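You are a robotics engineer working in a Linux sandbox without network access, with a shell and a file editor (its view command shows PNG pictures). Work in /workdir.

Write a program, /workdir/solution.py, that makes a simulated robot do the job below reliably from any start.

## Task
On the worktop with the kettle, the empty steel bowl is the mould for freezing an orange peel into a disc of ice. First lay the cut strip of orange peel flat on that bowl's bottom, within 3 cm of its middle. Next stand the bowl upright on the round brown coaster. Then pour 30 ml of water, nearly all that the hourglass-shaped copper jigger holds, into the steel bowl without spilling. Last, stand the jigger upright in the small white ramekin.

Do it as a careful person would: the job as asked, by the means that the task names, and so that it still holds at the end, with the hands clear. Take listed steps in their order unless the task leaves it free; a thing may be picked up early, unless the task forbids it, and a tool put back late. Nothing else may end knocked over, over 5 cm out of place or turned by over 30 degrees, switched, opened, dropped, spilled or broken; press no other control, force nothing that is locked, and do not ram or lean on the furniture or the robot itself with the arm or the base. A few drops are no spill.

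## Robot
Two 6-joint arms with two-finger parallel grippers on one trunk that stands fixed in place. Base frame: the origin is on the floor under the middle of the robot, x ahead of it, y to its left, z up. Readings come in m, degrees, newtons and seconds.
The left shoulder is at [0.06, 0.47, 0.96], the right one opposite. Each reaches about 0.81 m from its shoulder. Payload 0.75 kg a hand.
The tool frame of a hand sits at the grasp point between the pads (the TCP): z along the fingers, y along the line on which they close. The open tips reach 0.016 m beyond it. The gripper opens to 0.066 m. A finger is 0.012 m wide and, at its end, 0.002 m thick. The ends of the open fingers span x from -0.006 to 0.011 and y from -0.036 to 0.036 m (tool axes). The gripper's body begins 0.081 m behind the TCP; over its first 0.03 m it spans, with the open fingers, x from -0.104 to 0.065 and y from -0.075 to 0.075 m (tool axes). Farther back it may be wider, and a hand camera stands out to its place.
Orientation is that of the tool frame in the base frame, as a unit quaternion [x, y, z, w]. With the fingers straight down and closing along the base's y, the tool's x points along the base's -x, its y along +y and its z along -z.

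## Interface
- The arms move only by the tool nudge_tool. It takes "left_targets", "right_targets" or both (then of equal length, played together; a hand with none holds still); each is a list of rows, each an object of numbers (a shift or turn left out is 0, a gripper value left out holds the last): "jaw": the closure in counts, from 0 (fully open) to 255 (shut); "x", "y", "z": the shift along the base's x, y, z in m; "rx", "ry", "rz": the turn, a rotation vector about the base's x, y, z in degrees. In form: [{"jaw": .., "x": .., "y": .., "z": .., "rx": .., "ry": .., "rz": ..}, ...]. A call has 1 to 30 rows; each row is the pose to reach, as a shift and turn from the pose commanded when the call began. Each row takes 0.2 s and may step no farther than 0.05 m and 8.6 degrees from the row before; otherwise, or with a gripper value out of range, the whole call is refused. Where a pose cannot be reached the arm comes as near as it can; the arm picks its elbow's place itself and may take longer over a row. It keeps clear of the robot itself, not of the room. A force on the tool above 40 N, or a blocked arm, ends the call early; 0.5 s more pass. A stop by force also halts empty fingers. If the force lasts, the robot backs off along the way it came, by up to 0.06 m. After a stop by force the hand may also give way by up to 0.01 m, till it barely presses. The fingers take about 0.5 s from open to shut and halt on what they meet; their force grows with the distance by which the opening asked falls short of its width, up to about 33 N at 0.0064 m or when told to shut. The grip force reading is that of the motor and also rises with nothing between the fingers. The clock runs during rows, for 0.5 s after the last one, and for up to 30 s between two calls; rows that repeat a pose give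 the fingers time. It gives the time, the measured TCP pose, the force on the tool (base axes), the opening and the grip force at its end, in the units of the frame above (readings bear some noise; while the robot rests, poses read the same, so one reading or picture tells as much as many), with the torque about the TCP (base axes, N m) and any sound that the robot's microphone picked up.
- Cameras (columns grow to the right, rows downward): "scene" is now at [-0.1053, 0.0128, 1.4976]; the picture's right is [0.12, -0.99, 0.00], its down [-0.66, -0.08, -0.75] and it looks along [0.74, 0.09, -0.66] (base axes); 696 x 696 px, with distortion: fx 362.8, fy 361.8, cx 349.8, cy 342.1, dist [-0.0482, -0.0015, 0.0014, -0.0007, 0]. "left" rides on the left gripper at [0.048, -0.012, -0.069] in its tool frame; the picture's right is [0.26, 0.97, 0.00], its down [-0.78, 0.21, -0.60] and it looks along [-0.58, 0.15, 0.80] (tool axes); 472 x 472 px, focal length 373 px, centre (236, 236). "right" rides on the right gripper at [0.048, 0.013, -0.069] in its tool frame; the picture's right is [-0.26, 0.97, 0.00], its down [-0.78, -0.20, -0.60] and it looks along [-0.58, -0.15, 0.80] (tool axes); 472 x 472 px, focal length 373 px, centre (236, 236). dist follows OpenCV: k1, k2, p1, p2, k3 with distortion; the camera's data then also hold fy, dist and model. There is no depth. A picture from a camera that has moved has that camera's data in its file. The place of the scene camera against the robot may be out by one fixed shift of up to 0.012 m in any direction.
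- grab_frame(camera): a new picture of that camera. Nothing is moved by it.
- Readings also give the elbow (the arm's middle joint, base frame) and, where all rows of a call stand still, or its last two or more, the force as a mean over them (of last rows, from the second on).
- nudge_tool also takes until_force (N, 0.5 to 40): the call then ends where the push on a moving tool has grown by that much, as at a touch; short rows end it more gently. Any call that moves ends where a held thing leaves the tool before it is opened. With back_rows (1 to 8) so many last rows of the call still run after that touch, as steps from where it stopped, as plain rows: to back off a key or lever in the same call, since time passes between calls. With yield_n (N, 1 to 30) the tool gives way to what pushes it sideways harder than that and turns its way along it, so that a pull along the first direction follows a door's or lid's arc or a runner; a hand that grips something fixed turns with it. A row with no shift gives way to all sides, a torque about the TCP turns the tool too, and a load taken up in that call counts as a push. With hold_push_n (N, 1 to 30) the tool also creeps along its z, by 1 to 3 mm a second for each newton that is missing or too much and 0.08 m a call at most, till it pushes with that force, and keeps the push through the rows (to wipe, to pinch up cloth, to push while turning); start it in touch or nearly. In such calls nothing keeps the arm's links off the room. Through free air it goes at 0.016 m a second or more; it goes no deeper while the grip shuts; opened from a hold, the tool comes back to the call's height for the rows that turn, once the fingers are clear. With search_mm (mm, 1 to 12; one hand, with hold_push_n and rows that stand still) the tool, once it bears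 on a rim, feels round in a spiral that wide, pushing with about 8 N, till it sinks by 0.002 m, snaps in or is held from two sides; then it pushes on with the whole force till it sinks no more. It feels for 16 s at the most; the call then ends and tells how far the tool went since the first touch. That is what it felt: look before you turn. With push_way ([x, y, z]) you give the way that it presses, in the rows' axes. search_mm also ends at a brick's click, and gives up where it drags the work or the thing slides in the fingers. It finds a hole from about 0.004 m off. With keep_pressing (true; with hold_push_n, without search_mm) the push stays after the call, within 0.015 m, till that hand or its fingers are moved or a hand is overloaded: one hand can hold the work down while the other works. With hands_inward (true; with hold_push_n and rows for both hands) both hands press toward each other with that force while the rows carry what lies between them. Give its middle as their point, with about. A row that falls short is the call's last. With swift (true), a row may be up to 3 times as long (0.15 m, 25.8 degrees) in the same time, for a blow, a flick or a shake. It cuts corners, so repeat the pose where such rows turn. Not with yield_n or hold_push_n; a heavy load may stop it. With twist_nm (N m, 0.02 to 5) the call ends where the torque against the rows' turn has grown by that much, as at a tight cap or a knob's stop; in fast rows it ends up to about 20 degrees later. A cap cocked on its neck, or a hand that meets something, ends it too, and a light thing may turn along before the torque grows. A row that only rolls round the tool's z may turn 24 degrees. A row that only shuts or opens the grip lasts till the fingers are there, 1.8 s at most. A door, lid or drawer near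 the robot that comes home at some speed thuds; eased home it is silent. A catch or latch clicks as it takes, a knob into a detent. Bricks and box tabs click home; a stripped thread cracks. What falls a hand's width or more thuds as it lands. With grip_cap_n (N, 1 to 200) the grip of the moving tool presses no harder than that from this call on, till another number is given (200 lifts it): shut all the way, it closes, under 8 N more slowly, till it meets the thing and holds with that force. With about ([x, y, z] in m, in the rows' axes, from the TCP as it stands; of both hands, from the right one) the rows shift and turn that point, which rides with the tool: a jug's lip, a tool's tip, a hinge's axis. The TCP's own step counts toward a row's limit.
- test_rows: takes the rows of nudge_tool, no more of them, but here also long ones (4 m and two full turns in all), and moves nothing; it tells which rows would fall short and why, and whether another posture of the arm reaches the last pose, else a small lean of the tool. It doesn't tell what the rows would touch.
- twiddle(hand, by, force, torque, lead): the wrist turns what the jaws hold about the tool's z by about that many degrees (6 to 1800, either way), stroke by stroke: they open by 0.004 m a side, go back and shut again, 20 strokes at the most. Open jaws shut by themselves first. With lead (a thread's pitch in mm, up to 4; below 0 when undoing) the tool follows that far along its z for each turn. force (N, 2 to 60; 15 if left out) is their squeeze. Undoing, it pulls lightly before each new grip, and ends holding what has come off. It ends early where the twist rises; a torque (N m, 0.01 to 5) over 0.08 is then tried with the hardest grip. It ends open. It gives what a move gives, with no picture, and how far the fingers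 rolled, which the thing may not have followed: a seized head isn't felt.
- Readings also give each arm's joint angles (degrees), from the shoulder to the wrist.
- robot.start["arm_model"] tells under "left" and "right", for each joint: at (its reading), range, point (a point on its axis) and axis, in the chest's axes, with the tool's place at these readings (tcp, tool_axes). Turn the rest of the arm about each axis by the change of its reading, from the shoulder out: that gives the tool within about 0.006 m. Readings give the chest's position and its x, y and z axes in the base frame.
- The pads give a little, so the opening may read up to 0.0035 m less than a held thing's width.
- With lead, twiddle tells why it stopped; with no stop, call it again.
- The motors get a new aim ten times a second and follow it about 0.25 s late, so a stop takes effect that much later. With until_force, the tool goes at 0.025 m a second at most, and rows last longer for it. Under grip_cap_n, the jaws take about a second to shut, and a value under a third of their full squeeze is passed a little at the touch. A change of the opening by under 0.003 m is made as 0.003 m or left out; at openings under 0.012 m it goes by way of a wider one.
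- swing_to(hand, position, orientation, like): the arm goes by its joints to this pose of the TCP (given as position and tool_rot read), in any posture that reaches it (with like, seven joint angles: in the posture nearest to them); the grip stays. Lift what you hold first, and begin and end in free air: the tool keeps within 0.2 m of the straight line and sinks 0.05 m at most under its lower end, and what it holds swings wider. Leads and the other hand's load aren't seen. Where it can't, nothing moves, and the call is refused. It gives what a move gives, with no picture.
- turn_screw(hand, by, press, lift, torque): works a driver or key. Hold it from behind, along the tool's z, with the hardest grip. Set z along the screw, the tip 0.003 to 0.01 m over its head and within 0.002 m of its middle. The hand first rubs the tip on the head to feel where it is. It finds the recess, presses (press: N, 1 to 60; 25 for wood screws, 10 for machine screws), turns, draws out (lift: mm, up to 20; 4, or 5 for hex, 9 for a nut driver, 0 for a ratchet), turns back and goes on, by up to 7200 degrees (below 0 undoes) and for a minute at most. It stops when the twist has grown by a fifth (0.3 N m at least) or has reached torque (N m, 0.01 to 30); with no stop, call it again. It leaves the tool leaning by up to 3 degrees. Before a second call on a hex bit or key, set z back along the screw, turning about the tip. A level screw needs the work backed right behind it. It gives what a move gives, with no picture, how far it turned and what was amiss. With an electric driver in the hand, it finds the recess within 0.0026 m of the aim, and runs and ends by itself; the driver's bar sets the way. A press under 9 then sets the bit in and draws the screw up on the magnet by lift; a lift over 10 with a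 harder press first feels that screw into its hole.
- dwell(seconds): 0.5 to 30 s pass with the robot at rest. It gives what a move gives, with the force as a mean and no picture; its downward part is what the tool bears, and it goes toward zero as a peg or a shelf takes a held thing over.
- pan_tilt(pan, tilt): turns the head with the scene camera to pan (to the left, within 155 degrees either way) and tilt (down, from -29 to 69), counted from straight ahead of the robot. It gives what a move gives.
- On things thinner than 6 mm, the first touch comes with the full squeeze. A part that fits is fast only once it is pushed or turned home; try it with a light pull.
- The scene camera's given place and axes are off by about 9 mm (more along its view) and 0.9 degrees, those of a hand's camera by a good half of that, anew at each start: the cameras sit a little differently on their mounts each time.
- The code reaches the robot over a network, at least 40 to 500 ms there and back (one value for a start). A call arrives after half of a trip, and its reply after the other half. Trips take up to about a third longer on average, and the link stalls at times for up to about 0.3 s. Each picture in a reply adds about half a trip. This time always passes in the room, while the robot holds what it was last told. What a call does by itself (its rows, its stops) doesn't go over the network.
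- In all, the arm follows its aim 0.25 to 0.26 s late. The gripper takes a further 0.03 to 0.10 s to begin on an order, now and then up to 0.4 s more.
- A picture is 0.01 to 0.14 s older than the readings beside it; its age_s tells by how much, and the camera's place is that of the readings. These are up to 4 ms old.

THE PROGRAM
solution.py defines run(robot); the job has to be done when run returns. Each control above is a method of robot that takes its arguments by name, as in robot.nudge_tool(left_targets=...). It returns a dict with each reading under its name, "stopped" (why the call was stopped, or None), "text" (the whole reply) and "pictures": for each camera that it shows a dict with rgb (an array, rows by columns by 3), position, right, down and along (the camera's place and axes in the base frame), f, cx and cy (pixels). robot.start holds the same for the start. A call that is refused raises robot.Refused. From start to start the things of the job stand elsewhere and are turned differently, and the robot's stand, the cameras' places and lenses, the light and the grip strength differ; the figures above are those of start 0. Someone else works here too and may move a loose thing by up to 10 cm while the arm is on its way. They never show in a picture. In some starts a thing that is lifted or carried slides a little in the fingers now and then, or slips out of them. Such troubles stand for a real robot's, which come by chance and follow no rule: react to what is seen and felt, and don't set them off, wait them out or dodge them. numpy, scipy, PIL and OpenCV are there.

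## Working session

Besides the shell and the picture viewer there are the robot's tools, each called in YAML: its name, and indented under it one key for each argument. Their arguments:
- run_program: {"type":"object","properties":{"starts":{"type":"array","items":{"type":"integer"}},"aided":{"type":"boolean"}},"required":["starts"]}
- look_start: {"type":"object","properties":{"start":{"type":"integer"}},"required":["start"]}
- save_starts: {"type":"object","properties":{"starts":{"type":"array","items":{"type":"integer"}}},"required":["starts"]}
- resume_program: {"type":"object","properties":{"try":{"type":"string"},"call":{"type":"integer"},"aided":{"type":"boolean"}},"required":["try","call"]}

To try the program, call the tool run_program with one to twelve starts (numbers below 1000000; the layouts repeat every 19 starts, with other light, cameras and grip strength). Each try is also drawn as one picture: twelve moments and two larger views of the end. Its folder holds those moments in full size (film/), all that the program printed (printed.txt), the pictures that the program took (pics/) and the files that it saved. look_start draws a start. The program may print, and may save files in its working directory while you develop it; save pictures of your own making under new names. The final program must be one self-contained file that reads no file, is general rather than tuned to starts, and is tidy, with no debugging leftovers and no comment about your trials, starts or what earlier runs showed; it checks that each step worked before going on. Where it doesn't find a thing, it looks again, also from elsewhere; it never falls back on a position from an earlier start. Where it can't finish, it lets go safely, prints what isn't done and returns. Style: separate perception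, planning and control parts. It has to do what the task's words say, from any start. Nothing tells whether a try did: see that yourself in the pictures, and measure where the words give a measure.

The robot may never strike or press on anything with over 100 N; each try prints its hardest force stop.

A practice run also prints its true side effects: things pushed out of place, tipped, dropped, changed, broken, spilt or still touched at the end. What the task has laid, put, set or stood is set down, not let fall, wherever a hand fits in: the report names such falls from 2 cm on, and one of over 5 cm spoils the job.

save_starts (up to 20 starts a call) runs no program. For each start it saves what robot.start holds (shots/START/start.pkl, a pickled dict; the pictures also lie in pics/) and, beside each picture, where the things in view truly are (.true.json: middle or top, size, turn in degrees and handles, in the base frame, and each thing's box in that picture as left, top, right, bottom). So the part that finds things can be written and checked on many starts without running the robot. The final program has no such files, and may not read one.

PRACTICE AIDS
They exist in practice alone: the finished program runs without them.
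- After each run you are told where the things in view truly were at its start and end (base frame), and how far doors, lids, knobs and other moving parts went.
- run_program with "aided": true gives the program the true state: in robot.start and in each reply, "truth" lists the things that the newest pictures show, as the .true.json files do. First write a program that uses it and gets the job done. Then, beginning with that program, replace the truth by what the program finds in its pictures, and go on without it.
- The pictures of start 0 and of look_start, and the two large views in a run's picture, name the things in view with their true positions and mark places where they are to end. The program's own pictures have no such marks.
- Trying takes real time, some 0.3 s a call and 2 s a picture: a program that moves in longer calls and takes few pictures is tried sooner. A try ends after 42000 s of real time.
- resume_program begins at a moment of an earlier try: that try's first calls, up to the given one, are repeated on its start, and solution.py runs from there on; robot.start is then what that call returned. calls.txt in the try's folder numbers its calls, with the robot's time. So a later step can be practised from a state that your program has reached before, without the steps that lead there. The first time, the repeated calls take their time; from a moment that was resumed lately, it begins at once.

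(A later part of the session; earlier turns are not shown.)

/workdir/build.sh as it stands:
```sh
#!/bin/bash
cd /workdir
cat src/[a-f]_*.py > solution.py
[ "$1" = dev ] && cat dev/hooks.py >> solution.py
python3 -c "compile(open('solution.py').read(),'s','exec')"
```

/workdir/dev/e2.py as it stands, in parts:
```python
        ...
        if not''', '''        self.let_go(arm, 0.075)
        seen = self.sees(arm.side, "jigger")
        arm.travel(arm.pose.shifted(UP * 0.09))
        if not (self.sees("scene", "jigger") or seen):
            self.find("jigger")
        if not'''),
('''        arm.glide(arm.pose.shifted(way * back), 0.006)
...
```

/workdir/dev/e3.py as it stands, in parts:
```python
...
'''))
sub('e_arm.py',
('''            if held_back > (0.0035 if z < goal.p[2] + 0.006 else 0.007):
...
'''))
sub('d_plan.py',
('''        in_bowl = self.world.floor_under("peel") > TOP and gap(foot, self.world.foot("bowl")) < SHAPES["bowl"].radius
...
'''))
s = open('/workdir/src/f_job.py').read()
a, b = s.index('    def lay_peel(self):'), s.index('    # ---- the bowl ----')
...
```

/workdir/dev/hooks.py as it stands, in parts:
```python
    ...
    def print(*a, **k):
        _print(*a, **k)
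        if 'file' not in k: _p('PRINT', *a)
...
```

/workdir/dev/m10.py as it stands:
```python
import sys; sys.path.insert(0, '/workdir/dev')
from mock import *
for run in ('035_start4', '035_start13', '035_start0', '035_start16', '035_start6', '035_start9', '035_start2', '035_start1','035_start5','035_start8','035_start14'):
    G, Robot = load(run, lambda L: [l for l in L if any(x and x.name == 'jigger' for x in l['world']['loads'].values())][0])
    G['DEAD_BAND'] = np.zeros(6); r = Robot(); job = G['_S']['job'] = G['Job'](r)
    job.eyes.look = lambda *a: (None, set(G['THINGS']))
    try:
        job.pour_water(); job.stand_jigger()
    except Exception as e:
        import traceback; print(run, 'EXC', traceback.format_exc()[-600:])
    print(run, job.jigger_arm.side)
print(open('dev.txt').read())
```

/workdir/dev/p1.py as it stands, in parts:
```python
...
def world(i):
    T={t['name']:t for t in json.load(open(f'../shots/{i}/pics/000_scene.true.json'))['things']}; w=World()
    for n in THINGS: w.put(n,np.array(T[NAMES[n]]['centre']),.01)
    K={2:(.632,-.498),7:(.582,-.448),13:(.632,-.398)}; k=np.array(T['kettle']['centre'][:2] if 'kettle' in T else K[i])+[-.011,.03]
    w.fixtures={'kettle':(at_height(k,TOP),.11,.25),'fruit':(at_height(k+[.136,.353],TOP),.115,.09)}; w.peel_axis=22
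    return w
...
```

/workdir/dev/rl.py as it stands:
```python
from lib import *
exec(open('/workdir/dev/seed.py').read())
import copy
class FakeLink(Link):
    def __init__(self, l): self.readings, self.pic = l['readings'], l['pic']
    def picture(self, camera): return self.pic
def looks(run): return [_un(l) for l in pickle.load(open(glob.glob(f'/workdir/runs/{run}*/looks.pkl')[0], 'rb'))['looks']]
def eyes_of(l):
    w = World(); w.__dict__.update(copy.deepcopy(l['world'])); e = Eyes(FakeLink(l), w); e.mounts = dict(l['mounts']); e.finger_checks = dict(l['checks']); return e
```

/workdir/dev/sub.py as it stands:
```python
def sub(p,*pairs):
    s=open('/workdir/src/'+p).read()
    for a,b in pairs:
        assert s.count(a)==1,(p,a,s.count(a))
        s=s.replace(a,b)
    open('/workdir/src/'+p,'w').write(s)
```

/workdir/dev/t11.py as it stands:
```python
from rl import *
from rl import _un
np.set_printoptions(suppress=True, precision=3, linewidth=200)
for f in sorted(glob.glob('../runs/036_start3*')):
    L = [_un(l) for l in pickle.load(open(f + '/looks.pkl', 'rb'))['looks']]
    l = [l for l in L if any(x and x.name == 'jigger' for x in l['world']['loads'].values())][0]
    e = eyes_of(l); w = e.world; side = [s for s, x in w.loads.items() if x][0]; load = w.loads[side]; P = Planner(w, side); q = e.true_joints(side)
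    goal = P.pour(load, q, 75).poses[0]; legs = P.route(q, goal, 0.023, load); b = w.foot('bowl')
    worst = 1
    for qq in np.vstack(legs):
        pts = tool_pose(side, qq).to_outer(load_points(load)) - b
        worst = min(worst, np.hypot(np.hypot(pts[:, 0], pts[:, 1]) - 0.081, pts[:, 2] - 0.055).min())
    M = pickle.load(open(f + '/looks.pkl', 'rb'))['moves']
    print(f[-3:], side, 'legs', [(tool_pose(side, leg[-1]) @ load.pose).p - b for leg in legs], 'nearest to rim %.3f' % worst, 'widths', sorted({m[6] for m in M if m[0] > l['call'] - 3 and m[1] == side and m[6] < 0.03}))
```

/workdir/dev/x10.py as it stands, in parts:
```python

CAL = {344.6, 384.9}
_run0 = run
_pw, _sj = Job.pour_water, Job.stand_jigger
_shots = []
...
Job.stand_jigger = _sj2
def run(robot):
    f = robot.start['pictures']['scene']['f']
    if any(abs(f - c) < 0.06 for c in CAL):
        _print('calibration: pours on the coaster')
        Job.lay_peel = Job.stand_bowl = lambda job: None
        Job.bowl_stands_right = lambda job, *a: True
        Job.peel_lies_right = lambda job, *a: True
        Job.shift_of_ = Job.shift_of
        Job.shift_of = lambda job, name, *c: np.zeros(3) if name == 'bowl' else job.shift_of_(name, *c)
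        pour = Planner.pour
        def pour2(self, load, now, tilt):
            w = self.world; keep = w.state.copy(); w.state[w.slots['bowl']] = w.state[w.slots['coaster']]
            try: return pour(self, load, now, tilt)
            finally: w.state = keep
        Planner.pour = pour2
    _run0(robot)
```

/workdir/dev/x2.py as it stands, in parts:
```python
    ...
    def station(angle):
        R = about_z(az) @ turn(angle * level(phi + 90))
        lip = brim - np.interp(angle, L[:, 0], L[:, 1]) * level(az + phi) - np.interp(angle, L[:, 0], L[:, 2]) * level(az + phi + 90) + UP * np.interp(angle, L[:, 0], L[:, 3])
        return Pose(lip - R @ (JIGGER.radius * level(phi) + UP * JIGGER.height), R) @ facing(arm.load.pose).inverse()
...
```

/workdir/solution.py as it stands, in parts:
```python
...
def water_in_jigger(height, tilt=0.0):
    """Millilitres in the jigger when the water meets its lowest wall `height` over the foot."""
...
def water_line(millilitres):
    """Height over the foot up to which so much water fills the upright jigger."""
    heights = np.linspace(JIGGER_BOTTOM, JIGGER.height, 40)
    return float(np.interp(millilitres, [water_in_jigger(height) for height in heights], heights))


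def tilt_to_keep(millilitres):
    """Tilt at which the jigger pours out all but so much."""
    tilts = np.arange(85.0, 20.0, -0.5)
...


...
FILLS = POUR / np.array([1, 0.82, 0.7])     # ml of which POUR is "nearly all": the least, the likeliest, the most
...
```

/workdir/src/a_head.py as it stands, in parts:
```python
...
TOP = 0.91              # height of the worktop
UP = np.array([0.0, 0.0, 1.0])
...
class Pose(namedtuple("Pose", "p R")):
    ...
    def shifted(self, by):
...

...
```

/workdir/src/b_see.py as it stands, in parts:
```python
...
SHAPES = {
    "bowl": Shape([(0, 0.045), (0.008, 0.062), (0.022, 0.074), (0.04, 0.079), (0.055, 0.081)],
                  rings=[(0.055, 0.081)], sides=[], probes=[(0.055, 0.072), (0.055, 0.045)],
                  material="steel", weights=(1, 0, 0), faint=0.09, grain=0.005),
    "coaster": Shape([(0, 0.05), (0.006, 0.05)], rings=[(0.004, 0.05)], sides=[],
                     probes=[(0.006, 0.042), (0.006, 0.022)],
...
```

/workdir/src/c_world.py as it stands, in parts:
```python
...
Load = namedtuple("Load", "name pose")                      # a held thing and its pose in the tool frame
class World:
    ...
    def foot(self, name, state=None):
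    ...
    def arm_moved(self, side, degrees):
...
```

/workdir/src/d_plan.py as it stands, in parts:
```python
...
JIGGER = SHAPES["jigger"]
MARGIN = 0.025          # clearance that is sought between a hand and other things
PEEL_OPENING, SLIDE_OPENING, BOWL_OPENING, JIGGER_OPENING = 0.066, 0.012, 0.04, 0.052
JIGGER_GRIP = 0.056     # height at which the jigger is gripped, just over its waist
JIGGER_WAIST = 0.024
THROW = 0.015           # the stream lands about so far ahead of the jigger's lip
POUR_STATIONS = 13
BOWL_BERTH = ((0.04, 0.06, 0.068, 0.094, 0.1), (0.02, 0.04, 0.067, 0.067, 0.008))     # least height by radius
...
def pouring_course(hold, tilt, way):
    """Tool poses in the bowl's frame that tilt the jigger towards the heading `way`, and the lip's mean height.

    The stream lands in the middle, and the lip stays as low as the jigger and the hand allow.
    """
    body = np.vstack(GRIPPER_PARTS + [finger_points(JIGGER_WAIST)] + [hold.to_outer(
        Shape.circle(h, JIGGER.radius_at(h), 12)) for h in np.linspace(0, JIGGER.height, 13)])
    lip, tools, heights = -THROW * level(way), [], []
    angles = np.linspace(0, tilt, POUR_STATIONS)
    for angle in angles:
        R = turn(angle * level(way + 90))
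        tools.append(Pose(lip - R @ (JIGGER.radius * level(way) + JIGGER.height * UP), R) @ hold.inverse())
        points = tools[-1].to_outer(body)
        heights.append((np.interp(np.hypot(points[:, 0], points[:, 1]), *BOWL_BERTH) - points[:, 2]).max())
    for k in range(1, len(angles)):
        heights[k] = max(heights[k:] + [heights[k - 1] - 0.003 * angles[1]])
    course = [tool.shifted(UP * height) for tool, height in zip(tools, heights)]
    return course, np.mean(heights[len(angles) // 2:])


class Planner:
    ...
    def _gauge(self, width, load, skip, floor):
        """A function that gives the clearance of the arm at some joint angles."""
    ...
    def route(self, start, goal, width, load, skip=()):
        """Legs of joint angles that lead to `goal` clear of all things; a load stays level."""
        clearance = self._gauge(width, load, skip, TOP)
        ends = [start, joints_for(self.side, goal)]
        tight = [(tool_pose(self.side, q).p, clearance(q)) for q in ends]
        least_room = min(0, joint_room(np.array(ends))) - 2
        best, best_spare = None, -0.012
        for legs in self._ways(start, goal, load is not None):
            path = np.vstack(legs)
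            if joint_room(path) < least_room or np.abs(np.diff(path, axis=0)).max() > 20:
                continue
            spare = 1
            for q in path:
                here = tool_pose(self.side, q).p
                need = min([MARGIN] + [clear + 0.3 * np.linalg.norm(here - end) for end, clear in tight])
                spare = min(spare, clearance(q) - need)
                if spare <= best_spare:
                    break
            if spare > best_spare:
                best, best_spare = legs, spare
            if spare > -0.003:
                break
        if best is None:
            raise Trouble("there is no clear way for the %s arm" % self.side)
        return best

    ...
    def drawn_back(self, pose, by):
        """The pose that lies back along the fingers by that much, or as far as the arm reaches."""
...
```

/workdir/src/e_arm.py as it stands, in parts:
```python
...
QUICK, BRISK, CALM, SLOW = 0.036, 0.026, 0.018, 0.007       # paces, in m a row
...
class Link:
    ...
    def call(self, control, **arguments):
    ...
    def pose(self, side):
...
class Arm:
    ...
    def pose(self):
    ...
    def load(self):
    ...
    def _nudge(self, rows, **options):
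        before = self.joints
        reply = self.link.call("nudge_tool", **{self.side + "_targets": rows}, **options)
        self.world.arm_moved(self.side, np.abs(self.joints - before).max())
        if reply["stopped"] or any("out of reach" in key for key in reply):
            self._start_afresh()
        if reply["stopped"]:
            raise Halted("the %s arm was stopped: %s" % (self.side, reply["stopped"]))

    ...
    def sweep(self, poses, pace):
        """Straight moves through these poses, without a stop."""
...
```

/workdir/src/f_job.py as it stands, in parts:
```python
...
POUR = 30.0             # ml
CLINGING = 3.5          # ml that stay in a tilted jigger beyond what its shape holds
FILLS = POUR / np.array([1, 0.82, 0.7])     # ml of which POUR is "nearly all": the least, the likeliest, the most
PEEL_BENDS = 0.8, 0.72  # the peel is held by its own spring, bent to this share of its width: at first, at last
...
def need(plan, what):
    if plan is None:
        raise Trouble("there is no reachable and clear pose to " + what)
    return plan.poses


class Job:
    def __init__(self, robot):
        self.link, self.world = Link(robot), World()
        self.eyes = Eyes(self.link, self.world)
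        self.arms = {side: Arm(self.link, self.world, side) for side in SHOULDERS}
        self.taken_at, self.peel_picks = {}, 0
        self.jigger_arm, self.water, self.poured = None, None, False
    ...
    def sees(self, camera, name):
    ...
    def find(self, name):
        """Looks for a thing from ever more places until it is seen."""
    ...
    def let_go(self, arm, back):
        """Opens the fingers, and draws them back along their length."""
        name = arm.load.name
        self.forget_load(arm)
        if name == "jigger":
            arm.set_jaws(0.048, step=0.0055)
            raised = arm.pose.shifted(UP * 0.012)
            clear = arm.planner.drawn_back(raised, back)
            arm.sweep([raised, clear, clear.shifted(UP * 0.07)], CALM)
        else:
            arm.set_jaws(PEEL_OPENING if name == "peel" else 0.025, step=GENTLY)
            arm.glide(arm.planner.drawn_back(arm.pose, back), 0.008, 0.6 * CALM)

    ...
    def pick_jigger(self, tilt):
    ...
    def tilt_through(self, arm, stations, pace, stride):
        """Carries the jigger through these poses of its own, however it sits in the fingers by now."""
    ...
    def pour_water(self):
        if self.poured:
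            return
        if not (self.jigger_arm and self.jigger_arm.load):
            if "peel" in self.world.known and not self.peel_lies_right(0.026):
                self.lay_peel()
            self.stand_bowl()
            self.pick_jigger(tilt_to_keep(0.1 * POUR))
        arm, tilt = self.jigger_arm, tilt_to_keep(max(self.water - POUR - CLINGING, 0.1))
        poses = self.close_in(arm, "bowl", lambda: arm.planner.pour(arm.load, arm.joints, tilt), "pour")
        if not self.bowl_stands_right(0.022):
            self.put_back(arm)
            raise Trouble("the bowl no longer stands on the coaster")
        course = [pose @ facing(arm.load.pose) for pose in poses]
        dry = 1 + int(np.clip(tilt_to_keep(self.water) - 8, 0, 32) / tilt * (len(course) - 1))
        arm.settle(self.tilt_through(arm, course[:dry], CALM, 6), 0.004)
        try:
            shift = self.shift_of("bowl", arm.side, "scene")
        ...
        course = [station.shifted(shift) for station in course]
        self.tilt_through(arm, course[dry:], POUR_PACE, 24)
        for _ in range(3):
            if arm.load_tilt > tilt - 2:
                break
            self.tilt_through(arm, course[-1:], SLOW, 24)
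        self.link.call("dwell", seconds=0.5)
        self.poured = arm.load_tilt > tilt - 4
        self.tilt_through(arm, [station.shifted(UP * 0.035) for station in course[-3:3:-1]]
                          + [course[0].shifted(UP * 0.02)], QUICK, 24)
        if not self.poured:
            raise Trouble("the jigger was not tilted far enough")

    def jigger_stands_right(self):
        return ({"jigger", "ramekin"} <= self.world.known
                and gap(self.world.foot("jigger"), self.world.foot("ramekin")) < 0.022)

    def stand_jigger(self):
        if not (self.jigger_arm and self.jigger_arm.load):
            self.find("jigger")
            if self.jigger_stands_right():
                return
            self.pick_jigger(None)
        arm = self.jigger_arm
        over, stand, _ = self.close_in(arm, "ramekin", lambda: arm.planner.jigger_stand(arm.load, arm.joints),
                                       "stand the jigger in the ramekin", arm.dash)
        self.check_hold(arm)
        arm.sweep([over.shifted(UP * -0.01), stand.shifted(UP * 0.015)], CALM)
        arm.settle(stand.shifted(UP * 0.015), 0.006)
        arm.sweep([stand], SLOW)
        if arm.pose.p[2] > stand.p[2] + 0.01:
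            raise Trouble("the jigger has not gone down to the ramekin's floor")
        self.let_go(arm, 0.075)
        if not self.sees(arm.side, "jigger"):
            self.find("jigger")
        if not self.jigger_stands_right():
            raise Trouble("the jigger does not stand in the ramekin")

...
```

```bash
cd /workdir; ./build.sh; python3 -c "
from solution import *
for k in (0.1,0.5,1,2,3,4,5,6,7,8,10): print(k, round(tilt_to_keep(k),1))
print(FILLS, [water_line(f) for f in FILLS], water_in_jigger(0.121))
"; grep -h "water" runs/036*/dev.txt | head -30
```

```text
0.1 80.0
0.5 79.0
1 78.1
2 76.6
3 75.4
4 74.3
5 73.3
6 72.4
7 71.4
8 70.5
10 68.8
[30.         36.58536585 42.85714286] [0.09827790220117823, 0.10441888406541047, 0.10970312303280541] 58.247525847175254
[10 13s] >> pour_water
[19 30s]    water height 0.10375000000000001
[22 33s]    water height 0.10450000000000001
[22 33s] PRINT water 36.30729797357962
[102 126s] >> pour_water
[113 140s]    water height 0.10500000000000001
[117 145s]    water height 0.10550000000000001
[117 145s] PRINT water 37.56145715588977
[139 200s] >> pour_water
[149 215s]    water height 0.10450000000000001
[152 218s]    water height 0.10500000000000001
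[152 218s] PRINT water 36.987548999781566
[119 141s] >> pour_water
[129 152s]    water height 0.10525000000000001
[132 155s]    water height 0.10525000000000001
[132 155s] PRINT water 37.67583383920082
[168 199s] >> pour_water
[191 225s] >> pour_water
[285 345s] >> pour_water
[320 389s] >> pour_water
[355 433s] >> pour_water
[391 478s] >> pour_water
[426 522s] >> pour_water
[463 567s] PRINT Not done: pour the water, stand the jigger in the ramekin (the jigger is not to be seen).
[98 132s] >> pour_water
[109 148s]    water height 0.10350000000000001
[112 151s]    water height 0.10400000000000001
[112 151s] PRINT water 35.85579960590201
[98 108s] >> pour_water
[108 121s]    water height 0.10450000000000001
```

```bash
cd /workdir; for d in runs/02[5-9]* runs/03*; do grep -h "WATER" $d/dev.txt 2>/dev/null | awk -v d=$d '{printf "%s:%.1f ", substr(d,15), $4}'; done; echo; cat runs/036_start2/printed.txt | tail -20; ls runs/036_start2
```

```text
101:37.6 116:37.8 190:38.8 191:37.1 193:37.4 194:36.3 195:37.0 197:36.9 198:36.5 199:38.1 200:36.9 201:37.0 203:37.7 204:37.7 107:37.4 126:36.9 145:36.6 164:36.9 183:37.4 202:37.0 221:38.1 240:36.9 31:37.3 50:36.5 69:36.4 88:36.8 107:37.4 126:36.3 145:37.7 164:37.2 183:37.7 202:37.2 221:37.9 240:36.6 31:37.3 50:36.6 69:37.3 88:37.4 0:44.1 1:36.9 13:36.4 14:37.8 16:37.8 2:37.7 4:37.0 5:38.0 6:37.8 8:36.3 9:38.8 2:36.3 383:37.6 386:37.0 387:37.7 389:35.9 390:37.0 391:37.0 392:36.8 395:37.7 397:37.4 398:37.7 8:38.1 
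calibration: pours on the coaster
water 36.30729797357962
ending took 18.3
Done.
calls 64 time 95.9 water 36.30729797357962
calls.txt
dev.txt
film
film.png
looks.pkl
pics
printed.txt
solution.py
```

```bash
cd /workdir/dev; python3 t11.py; grep -h "held tilt" ../runs/036_start387/dev.txt | tail -12 | cut -c1-220; grep -h "held tilt" ../runs/036_start386/dev.txt | tail -8 | cut -c1-220
```

```text
383 right legs [array([-0.119, -0.079,  0.067]), array([-0.033,  0.016,  0.067]), array([-0.033,  0.016,  0.037])] nearest to rim 0.012 widths [0.022]
386 right legs [array([-0.084, -0.182,  0.075]), array([-0.026,  0.015,  0.075]), array([-0.026,  0.015,  0.045])] nearest to rim 0.020 widths [0.0219, 0.0227, 0.023]
387 right legs [array([-0.174, -0.26 ,  0.067]), array([-0.037,  0.006,  0.067]), array([-0.037,  0.006,  0.037])] nearest to rim 0.012 widths [0.023, 0.0244, 0.0245, 0.0246, 0.0248, 0.025, 0.0251, 0.0255]
389 left legs [array([-0.155, -0.139,  0.067]), array([-0.028, -0.018,  0.067]), array([-0.028, -0.018,  0.037])] nearest to rim 0.012 widths [0.0234]
390 right legs [array([-0.032, -0.215,  0.067]), array([-0.083, -0.099,  0.067]), array([-0.035,  0.018,  0.067]), array([-0.035,  0.018,  0.037])] nearest to rim 0.012 widths [0.0242, 0.025, 0.0255]
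391 right legs [array([-0.063, -0.135,  0.076]), array([-0.094, -0.046,  0.076]), array([-0.029,  0.022,  0.076]), array([-0.029,  0.022,  0.046])] nearest to rim 0.021 widths [0.0221, 0.0222]
392 right legs [array([-0.085, -0.259,  0.067]), array([-0.033,  0.016,  0.067]), array([-0.033,  0.016,  0.037])] nearest to rim 0.012 widths [0.0217, 0.0218, 0.0227]
395 right legs [array([-0.111, -0.154,  0.067]), array([-0.037,  0.029,  0.067]), array([-0.037,  0.029,  0.037])] nearest to rim 0.012 widths [0.0228]
397 right legs [array([-0.067, -0.136,  0.067]), array([-0.004, -0.035,  0.067]), array([-0.004, -0.035,  0.037])] nearest to rim 0.012 widths [0.0236]
398 right legs [array([-0.096, -0.181,  0.067]), array([-0.035,  0.017,  0.067]), array([-0.035,  0.017,  0.037])] nearest to rim 0.012 widths [0.0224, 0.0227, 0.023]
[60 71s] look scene ('bowl',) b(-6 -1) c(-1 1) j(2 -7) r(1 -2) | held tilt 0.2 true None err (-5 1 6) | j:0.60/0.94/1.00 b:0.49/0.89/0.52 c:0.68/0.99/1.00 r:0.35/0.73/1.00
[88 105s] look scene ('coaster',) c(-1 1) j(1 -7) r(1 -2) | held tilt 1.2 true 1 err (-7 2 1) | j:0.60/0.94/1.00 c:0.69/0.99/1.00 r:0.37/0.75/1.00
[91 110s] look scene ('coaster',) j(1 -7) r(1 -2) | held tilt 2.9 true 3 err (-9 2 10) | j:0.60/0.94/1.00 c:- cW:- r:0.31/0.71/1.00
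[152 179s] look right () b(0 3) | d(-0 -0 -1)(-0.1 0.0 -0.0) je(-0.1 -0.7 0.8 0.8 -0.3 -3.0) | held tilt 1.8 true 0 err (-0 -2 1) | b:0.39/0.92/0.27 c:-
[159 189s] look scene ('bowl',) b(-7 3) | held tilt 0.5 true 54 err (7 4 7) | b:0.26/0.71/0.37
[160 189s] look right ('bowl',)  | d(0 0 0)(0.0 0.0 0.0) je(-0.1 -0.8 0.7 0.7 -0.3 -2.9) | held tilt 1.7 true 54 err (8 2 7) | b:0.04/0.33/0.37 bW:0.05/0.25/0.41
[163 193s] look right ('bowl',)  | d(-1 -0 -1)(0.0 0.5 -0.3) je(-0.1 -0.8 0.7 0.9 -0.1 -2.6) | held tilt 27.2 true 74 err (7 1 -0) | b:- bW:0.04/0.14/0.31 c:-
[164 193s] look scene ('bowl',) b(-5 3) r(0 2) | held tilt 27.2 true 74 err (7 1 -0) | b:- bW:0.41/0.74/0.68 r:0.28/0.70/0.50
[171 201s] look scene ('bowl',) b(2 2) r(-0 2) | held tilt 0.3 true 61 err (9 2 4) | b:0.19/0.57/0.34 r:0.32/0.79/0.26
[172 201s] look right ('bowl',)  | d(-0 -0 -1)(0.2 0.4 -0.2) je(-0.1 -0.8 0.7 1.1 -0.3 -2.6) | held tilt 3.1 true 61 err (8 3 4) | b:0.08/0.37/0.32 bW:0.07/0.20/0.31 c:-
[221 264s] look scene ('coaster',) r(-0 3) | held tilt 3.6 true 6 err (-7 5 4) | j:- jW:- cW:- r:0.32/0.75/1.00
[224 267s] look scene ('coaster',) c(-1 6) r(-0 3) | held tilt 2.1 true 3 err (-4 5 4) | j:- jW:- c:0.39/0.97/0.39 r:0.28/0.69/1.00
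[119 170s] look scene ('coaster',) c(1 -2) j(4 -7) r(2 -7) | held tilt 1.6 true 3 err (-3 -3 6) | j:0.59/0.95/1.00 c:0.16/0.33/0.38 r:0.28/0.67/0.68
[171 248s] look right () b(3 -1) | d(1 -2 -2)(0.2 0.4 -0.7) je(-1.5 -0.1 0.4 2.8 0.5 1.0) | held tilt 2.3 true 1 err (2 -6 -2) | r:0.03/0.28/0.38 b:0.35/0.99/0.31
[176 256s] look scene ('bowl',) b(3 -1) | held tilt 0.3 true 3 err (4 -5 0) | b:0.22/0.99/0.21
[177 256s] look right ('bowl',)  | d(-0 0 -0)(0.2 0.2 -0.1) je(-1.5 -0.3 0.3 2.6 0.4 0.9) | held tilt 0.4 true 3 err (4 -4 -1) | bW:0.28/0.77/0.16
[181 262s] look right ('bowl',)  | d(-1 1 -0)(0.1 0.4 -0.0) je(-1.4 -0.3 0.3 2.8 0.5 1.0) | held tilt 25.7 true 25 err (2 -4 -3) | bW:0.39/0.99/0.18
[182 262s] look scene ('bowl',)  | held tilt 25.7 true 25 err (2 -4 -3) | b:- bW:0.04/0.19/0.51 c:-
[187 277s] look scene ('ramekin',) p(4 -1) b(3 -1) r(1 -4) | held tilt 0.4 true 3 err (1 -6 -2) | b:0.60/0.96/1.00 r:0.22/0.62/0.40
[188 277s] look right ('ramekin',)  | d(-0 1 0)(0.3 0.0 0.0) je(-1.4 -0.3 0.3 2.6 0.3 1.0) | held tilt 2.1 true 3 err (-1 -4 0) | rW:-
```

```bash
cd /workdir/dev; python3 - <<'E'
from sub import sub
sub('d_plan.py',
("""    The stream lands in the middle, and the lip stays as low as the jigger and the hand allow.
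""", """    They begin well over the rim; the stream lands in the middle, from as low as the jigger and the hand allow.
"""),
("""    for k in range(1, len(angles)):
        heights[k] = max""", """    heights[0] = SHAPES["bowl"].height + MARGIN + SAG + JIGGER.height
    for k in range(1, len(angles)):
        heights[k] = max"""),
("""MARGIN = 0.025          # clearance that is sought between a hand and other things
""", """MARGIN = 0.025          # clearance that is sought between a hand and other things
SAG = 0.01              # by so much a carried thing may slide down in the fingers
"""),
("""        clearance = self._gauge(width, load, skip, TOP)
""", """        load = load and Load(load.name, load.pose.shifted(-SAG * load.pose.R[:, 2]))
        clearance = self._gauge(width, load, skip, TOP)
"""),
("""JIGGER_WAIST = 0.024
""", """JIGGER_WAIST = 0.024
JIGGER_TAPER = 0.336    # growth of its width with height there
"""))
sub('e_arm.py',
("""        before = self.joints
        reply = self.link.call("nudge_tool", **{self.side + "_targets": rows}, **options)
        self.world.arm_moved(self.side, np.abs(self.joints - before).max())
""", """        before, width = self.joints, self.width
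        reply = self.link.call("nudge_tool", **{self.side + "_targets": rows}, **options)
        self.world.arm_moved(self.side, np.abs(self.joints - before).max())
        if self.load and self.load.name == "jigger":        # its cone parts the fingers as it slides down
            slide = np.clip((self.width - width) / JIGGER_TAPER, -0.001, SAG)
            self.world.loads[self.side] = Load("jigger", self.load.pose.shifted(-slide * self.load.pose.R[:, 2]))
"""))
sub('f_job.py',
("""CLINGING = 3.5          # ml that stay in a tilted jigger beyond what its shape holds
""", """CLINGING = 6.5          # ml that stay in a briefly tilted jigger beyond what its shape holds
"""),
("""    return plan.poses


""", """    return plan.poses


def pouring_tilt(water):
    \"\"\"Tilt at which a jigger that holds so many ml gives POUR.\"\"\"
    return tilt_to_keep(max(water - POUR - CLINGING, 0.1)) + np.clip(POUR + CLINGING - water - 1, 0, 3)


"""),
("""            self.pick_jigger(tilt_to_keep(0.1 * POUR))
        arm, tilt = self.jigger_arm, tilt_to_keep(max(self.water - POUR - CLINGING, 0.1))
""", """            self.pick_jigger(pouring_tilt(self.water or FILLS[1]))
        arm, tilt = self.jigger_arm, pouring_tilt(self.water)
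"""),
("""        self.tilt_through(arm, [station.shifted(UP * 0.035) for station in course[-3:3:-1]]
                          + [course[0].shifted(UP * 0.02)], QUICK, 24)
""", """        self.tilt_through(arm, [station.shifted(UP * 0.035) for station in course[-3:3:-1]] + course[:1], QUICK, 24)
"""),
("""            clear = arm.planner.drawn_back(raised, back)
            arm.sweep([raised, clear, clear.shifted(UP * 0.07)], CALM)
""", """            arm.sweep([raised, arm.planner.drawn_back(raised, back)], CALM)
"""),
("""        if not self.sees(arm.side, "jigger"):
            self.find("jigger")
        if not self.jigger_stands_right():""", """        seen = self.sees(arm.side, "jigger")
        arm.sweep([arm.pose.shifted(UP * 0.07)], QUICK)
        if not seen:
            self.find("jigger")
        if not self.jigger_stands_right():"""),
("""self.world.foot("ramekin")) < 0.022)""", """self.world.foot("ramekin")) < 0.033)"""),
)
E
cd ..; ./build.sh; cd dev; sed -i 's/, 75)/, 80)/g' t10.py t11.py; python3 t10.py; python3 t11.py; cat rl.py | head -30
```

```text
tart101  | right cost 31 pitch 26 way -75 q3 51 room 11 lips [148. 114. 105. 103.] t 0.7 0.1 | left none
tart116  | right cost 21 pitch 32 way 45 q3 69 room 26 lips [148. 114.  95.  79.] t 0.5 0.1 | left none
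tart197  | right cost 23 pitch 32 way -60 q3 51 room 21 lips [149. 114.  94.  83.] t 0.6 0.1 | left none
tart200  | right cost 27 pitch 32 way -75 q3 53 room 19 lips [148. 114. 107. 103.] t 0.7 0.1 | left none
tart201  | right cost 31 pitch 26 way -75 q3 46 room 13 lips [148. 114. 105. 103.] t 0.7 0.1 | left none
_start0  | right cost 31 pitch 26 way -75 q3 51 room 11 lips [148. 114. 105. 103.] t 0.7 0.1 | left none
_start1  | right none | left cost 22 pitch 32 way 30 q3 60 room 16 lips [149. 114.  94.  78.] t 0.4 0.1
start13  | right cost 21 pitch 38 way -45 q3 64 room 24 lips [148. 114.  95.  78.] t 0.5 0.1 | left none
start14  | right cost 24 pitch 32 way 45 q3 65 room 18 lips [148. 114.  95.  79.] t 0.5 0.1 | left none
start16  | right cost 23 pitch 38 way 30 q3 55 room 22 lips [149. 114.  94.  78.] t 0.5 0.1 | left cost 27 pitch 32 way 45 q3 91 room 15 lips [148. 114.  95.  79.] t 0.3 0.1
_start2  | right cost 21 pitch 32 way 45 q3 67 room 27 lips [148. 114.  95.  79.] t 0.5 0.1 | left none
_start3  | right cost 28 pitch 26 way -75 q3 49 room 13 lips [148. 114. 105. 103.] t 0.8 0.1 | left none
_start4  | right cost 23 pitch 38 way -45 q3 53 room 25 lips [148. 114.  95.  78.] t 0.5 0.1 | left none
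_start5  | right cost 22 pitch 32 way -30 q3 69 room 16 lips [149. 114.  94.  78.] t 0.5 0.1 | left none
_start6  | right cost 30 pitch 32 way -75 q3 43 room 15 lips [148. 114. 107. 103.] t 0.7 0.1 | left none
_start8  | right cost 25 pitch 32 way -60 q3 55 room 17 lips [149. 114.  94.  83.] t 0.6 0.1 | left none
_start9  | right cost 35 pitch 26 way -75 q3 41 room 13 lips [148. 114. 105. 103.] t 0.7 0.1 | left cost 21 pitch 38 way -30 q3 50 room 22 lips [149. 114.  94.  78.] t 0.4 0.1
383 right legs [array([-0.119, -0.079,  0.09 ]), array([-0.033,  0.016,  0.09 ]), array([-0.033,  0.016,  0.09 ])] nearest to rim 0.035 widths [0.022]
386 right legs [array([-0.084, -0.182,  0.09 ]), array([-0.026,  0.015,  0.09 ]), array([-0.026,  0.015,  0.09 ])] nearest to rim 0.035 widths [0.0219, 0.0227, 0.023]
387 right legs [array([-0.174, -0.26 ,  0.09 ]), array([-0.037,  0.006,  0.09 ]), array([-0.037,  0.006,  0.09 ])] nearest to rim 0.035 widths [0.023, 0.0244, 0.0245, 0.0246, 0.0248, 0.025, 0.0251, 0.0255]
389 left legs [array([-0.155, -0.139,  0.09 ]), array([-0.038, -0.001,  0.09 ]), array([-0.038, -0.001,  0.09 ])] nearest to rim 0.035 widths [0.0234]
390 right legs [array([-0.032, -0.215,  0.09 ]), array([-0.035,  0.018,  0.09 ]), array([-0.035,  0.018,  0.09 ])] nearest to rim 0.035 widths [0.0242, 0.025, 0.0255]
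391 right legs [array([-0.063, -0.135,  0.09 ]), array([-0.032,  0.018,  0.09 ]), array([-0.032,  0.018,  0.09 ])] nearest to rim 0.035 widths [0.0221, 0.0222]
392 right legs [array([-0.085, -0.259,  0.09 ]), array([-0.034,  0.011,  0.09 ]), array([-0.034,  0.011,  0.09 ])] nearest to rim 0.035 widths [0.0217, 0.0218, 0.0227]
395 right legs [array([-0.111, -0.154,  0.09 ]), array([-0.037,  0.029,  0.09 ]), array([-0.037,  0.029,  0.09 ])] nearest to rim 0.035 widths [0.0228]
397 right legs [array([-0.067, -0.136,  0.09 ]), array([-0.037,  0.01 ,  0.09 ]), array([-0.037,  0.01 ,  0.09 ])] nearest to rim 0.035 widths [0.0236]
398 right legs [array([-0.096, -0.181,  0.09 ]), array([-0.036,  0.012,  0.09 ]), array([-0.036,  0.012,  0.09 ])] nearest to rim 0.035 widths [0.0224, 0.0227, 0.023]
from lib import *
exec(open('/workdir/dev/seed.py').read())
import copy
class FakeLink(Link):
    def __init__(self, l): self.readings, self.pic = l['readings'], l['pic']
    def picture(self, camera): return self.pic
def looks(run): return [_un(l) for l in pickle.load(open(glob.glob(f'/workdir/runs/{run}*/looks.pkl')[0], 'rb'))['looks']]
def eyes_of(l):
    w = World(); w.__dict__.update(copy.deepcopy(l['world'])); e = Eyes(FakeLink(l), w); e.mounts = dict(l['mounts']); e.finger_checks = dict(l['checks']); return e
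```

```bash
cd /workdir; python3 - <<'E'
s=open('dev/x10.py').read()
s=s[:s.index('def run(robot):')].replace("CAL = {344.6, 384.9}\n_run0 = run\n","")
open('dev/x12.py','w').write(s)
E
./build.sh dev; cat dev/x12.py >> solution.py; python3 dev/m10.py 2>&1 | cut -c1-200 | tail -48
```

```text
ending took 13.3
035_start4 right
ending took 13.7
035_start13 right
ending took 13.7
035_start0 right
ending took 13.1
035_start16 right
ending took 13.5
035_start6 right
035_start9 EXC Traceback (most recent call last):
  File "/workdir/dev/m10.py", line 8, in <module>
    job.pour_water(); job.stand_jigger()
    ~~~~~~~~~~~~~~^^
  File "<string>", line 1959, in g
  File "<string>", line 1817, in pour_water
  File "<string>", line 1552, in close_in
  File "<string>", line 1455, in need
sol.Trouble: there is no reachable and clear pose to pour

035_start9 right
ending took 13.7
035_start2 right
ending took 13.7
035_start1 right
ending took 13.9
035_start5 right
ending took 14.9
035_start8 right
ending took 13.5
035_start14 right
[0 157s] >> pour_water
[2 161s]    travel right [ 0.462 -0.036  1.061] err (-0 0 -0) q [ 40.  16.  86.  47.  31. -57.]
[4 164s] tilt_through 0.018 took 3.2 tilt 26.3
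[5 169s] tilt_through 0.014 took 5.2 tilt 79.0
[5 169s] LIPS (7 -10 167) (7 -10 149) (7 -10 132) (7 -10 115) (7 -10 105) (7 -10 96) (7 -10 88) (7 -10 80) heading 111 peel (-0 3 3) 24.0
[7 174s] tilt_through 0.036 took 4.2 tilt 0.0
[7 174s] >> stand_jigger
[8 176s]    dash right [ 0.582 -0.091  1.038] err (-0 0 -0)
[9 177s]    sweep right [ 0.582 -0.091  0.988] err (-0 0 -0) [5.4, 2.6, -7.4]
[10 178s]    sweep right [ 0.582 -0.091  0.973] err (-0 0 -0) [5.4, 2.6, -7.4]
[10 178s] >> let_go
[10 178s]    put jigger [ 0.581 -0.093  0.918] was None
[11 180s]    jaws (0.048,) 0.048 30.4
[12 181s]    sweep right [ 0.543 -0.141  1.025] err (-0 0 -0) [5.4, 2.6, -7.4]
[13 183s]    sweep right [ 0.543 -0.141  1.095] err (-0 0 -0) [5.4, 2.6, -7.4]
```

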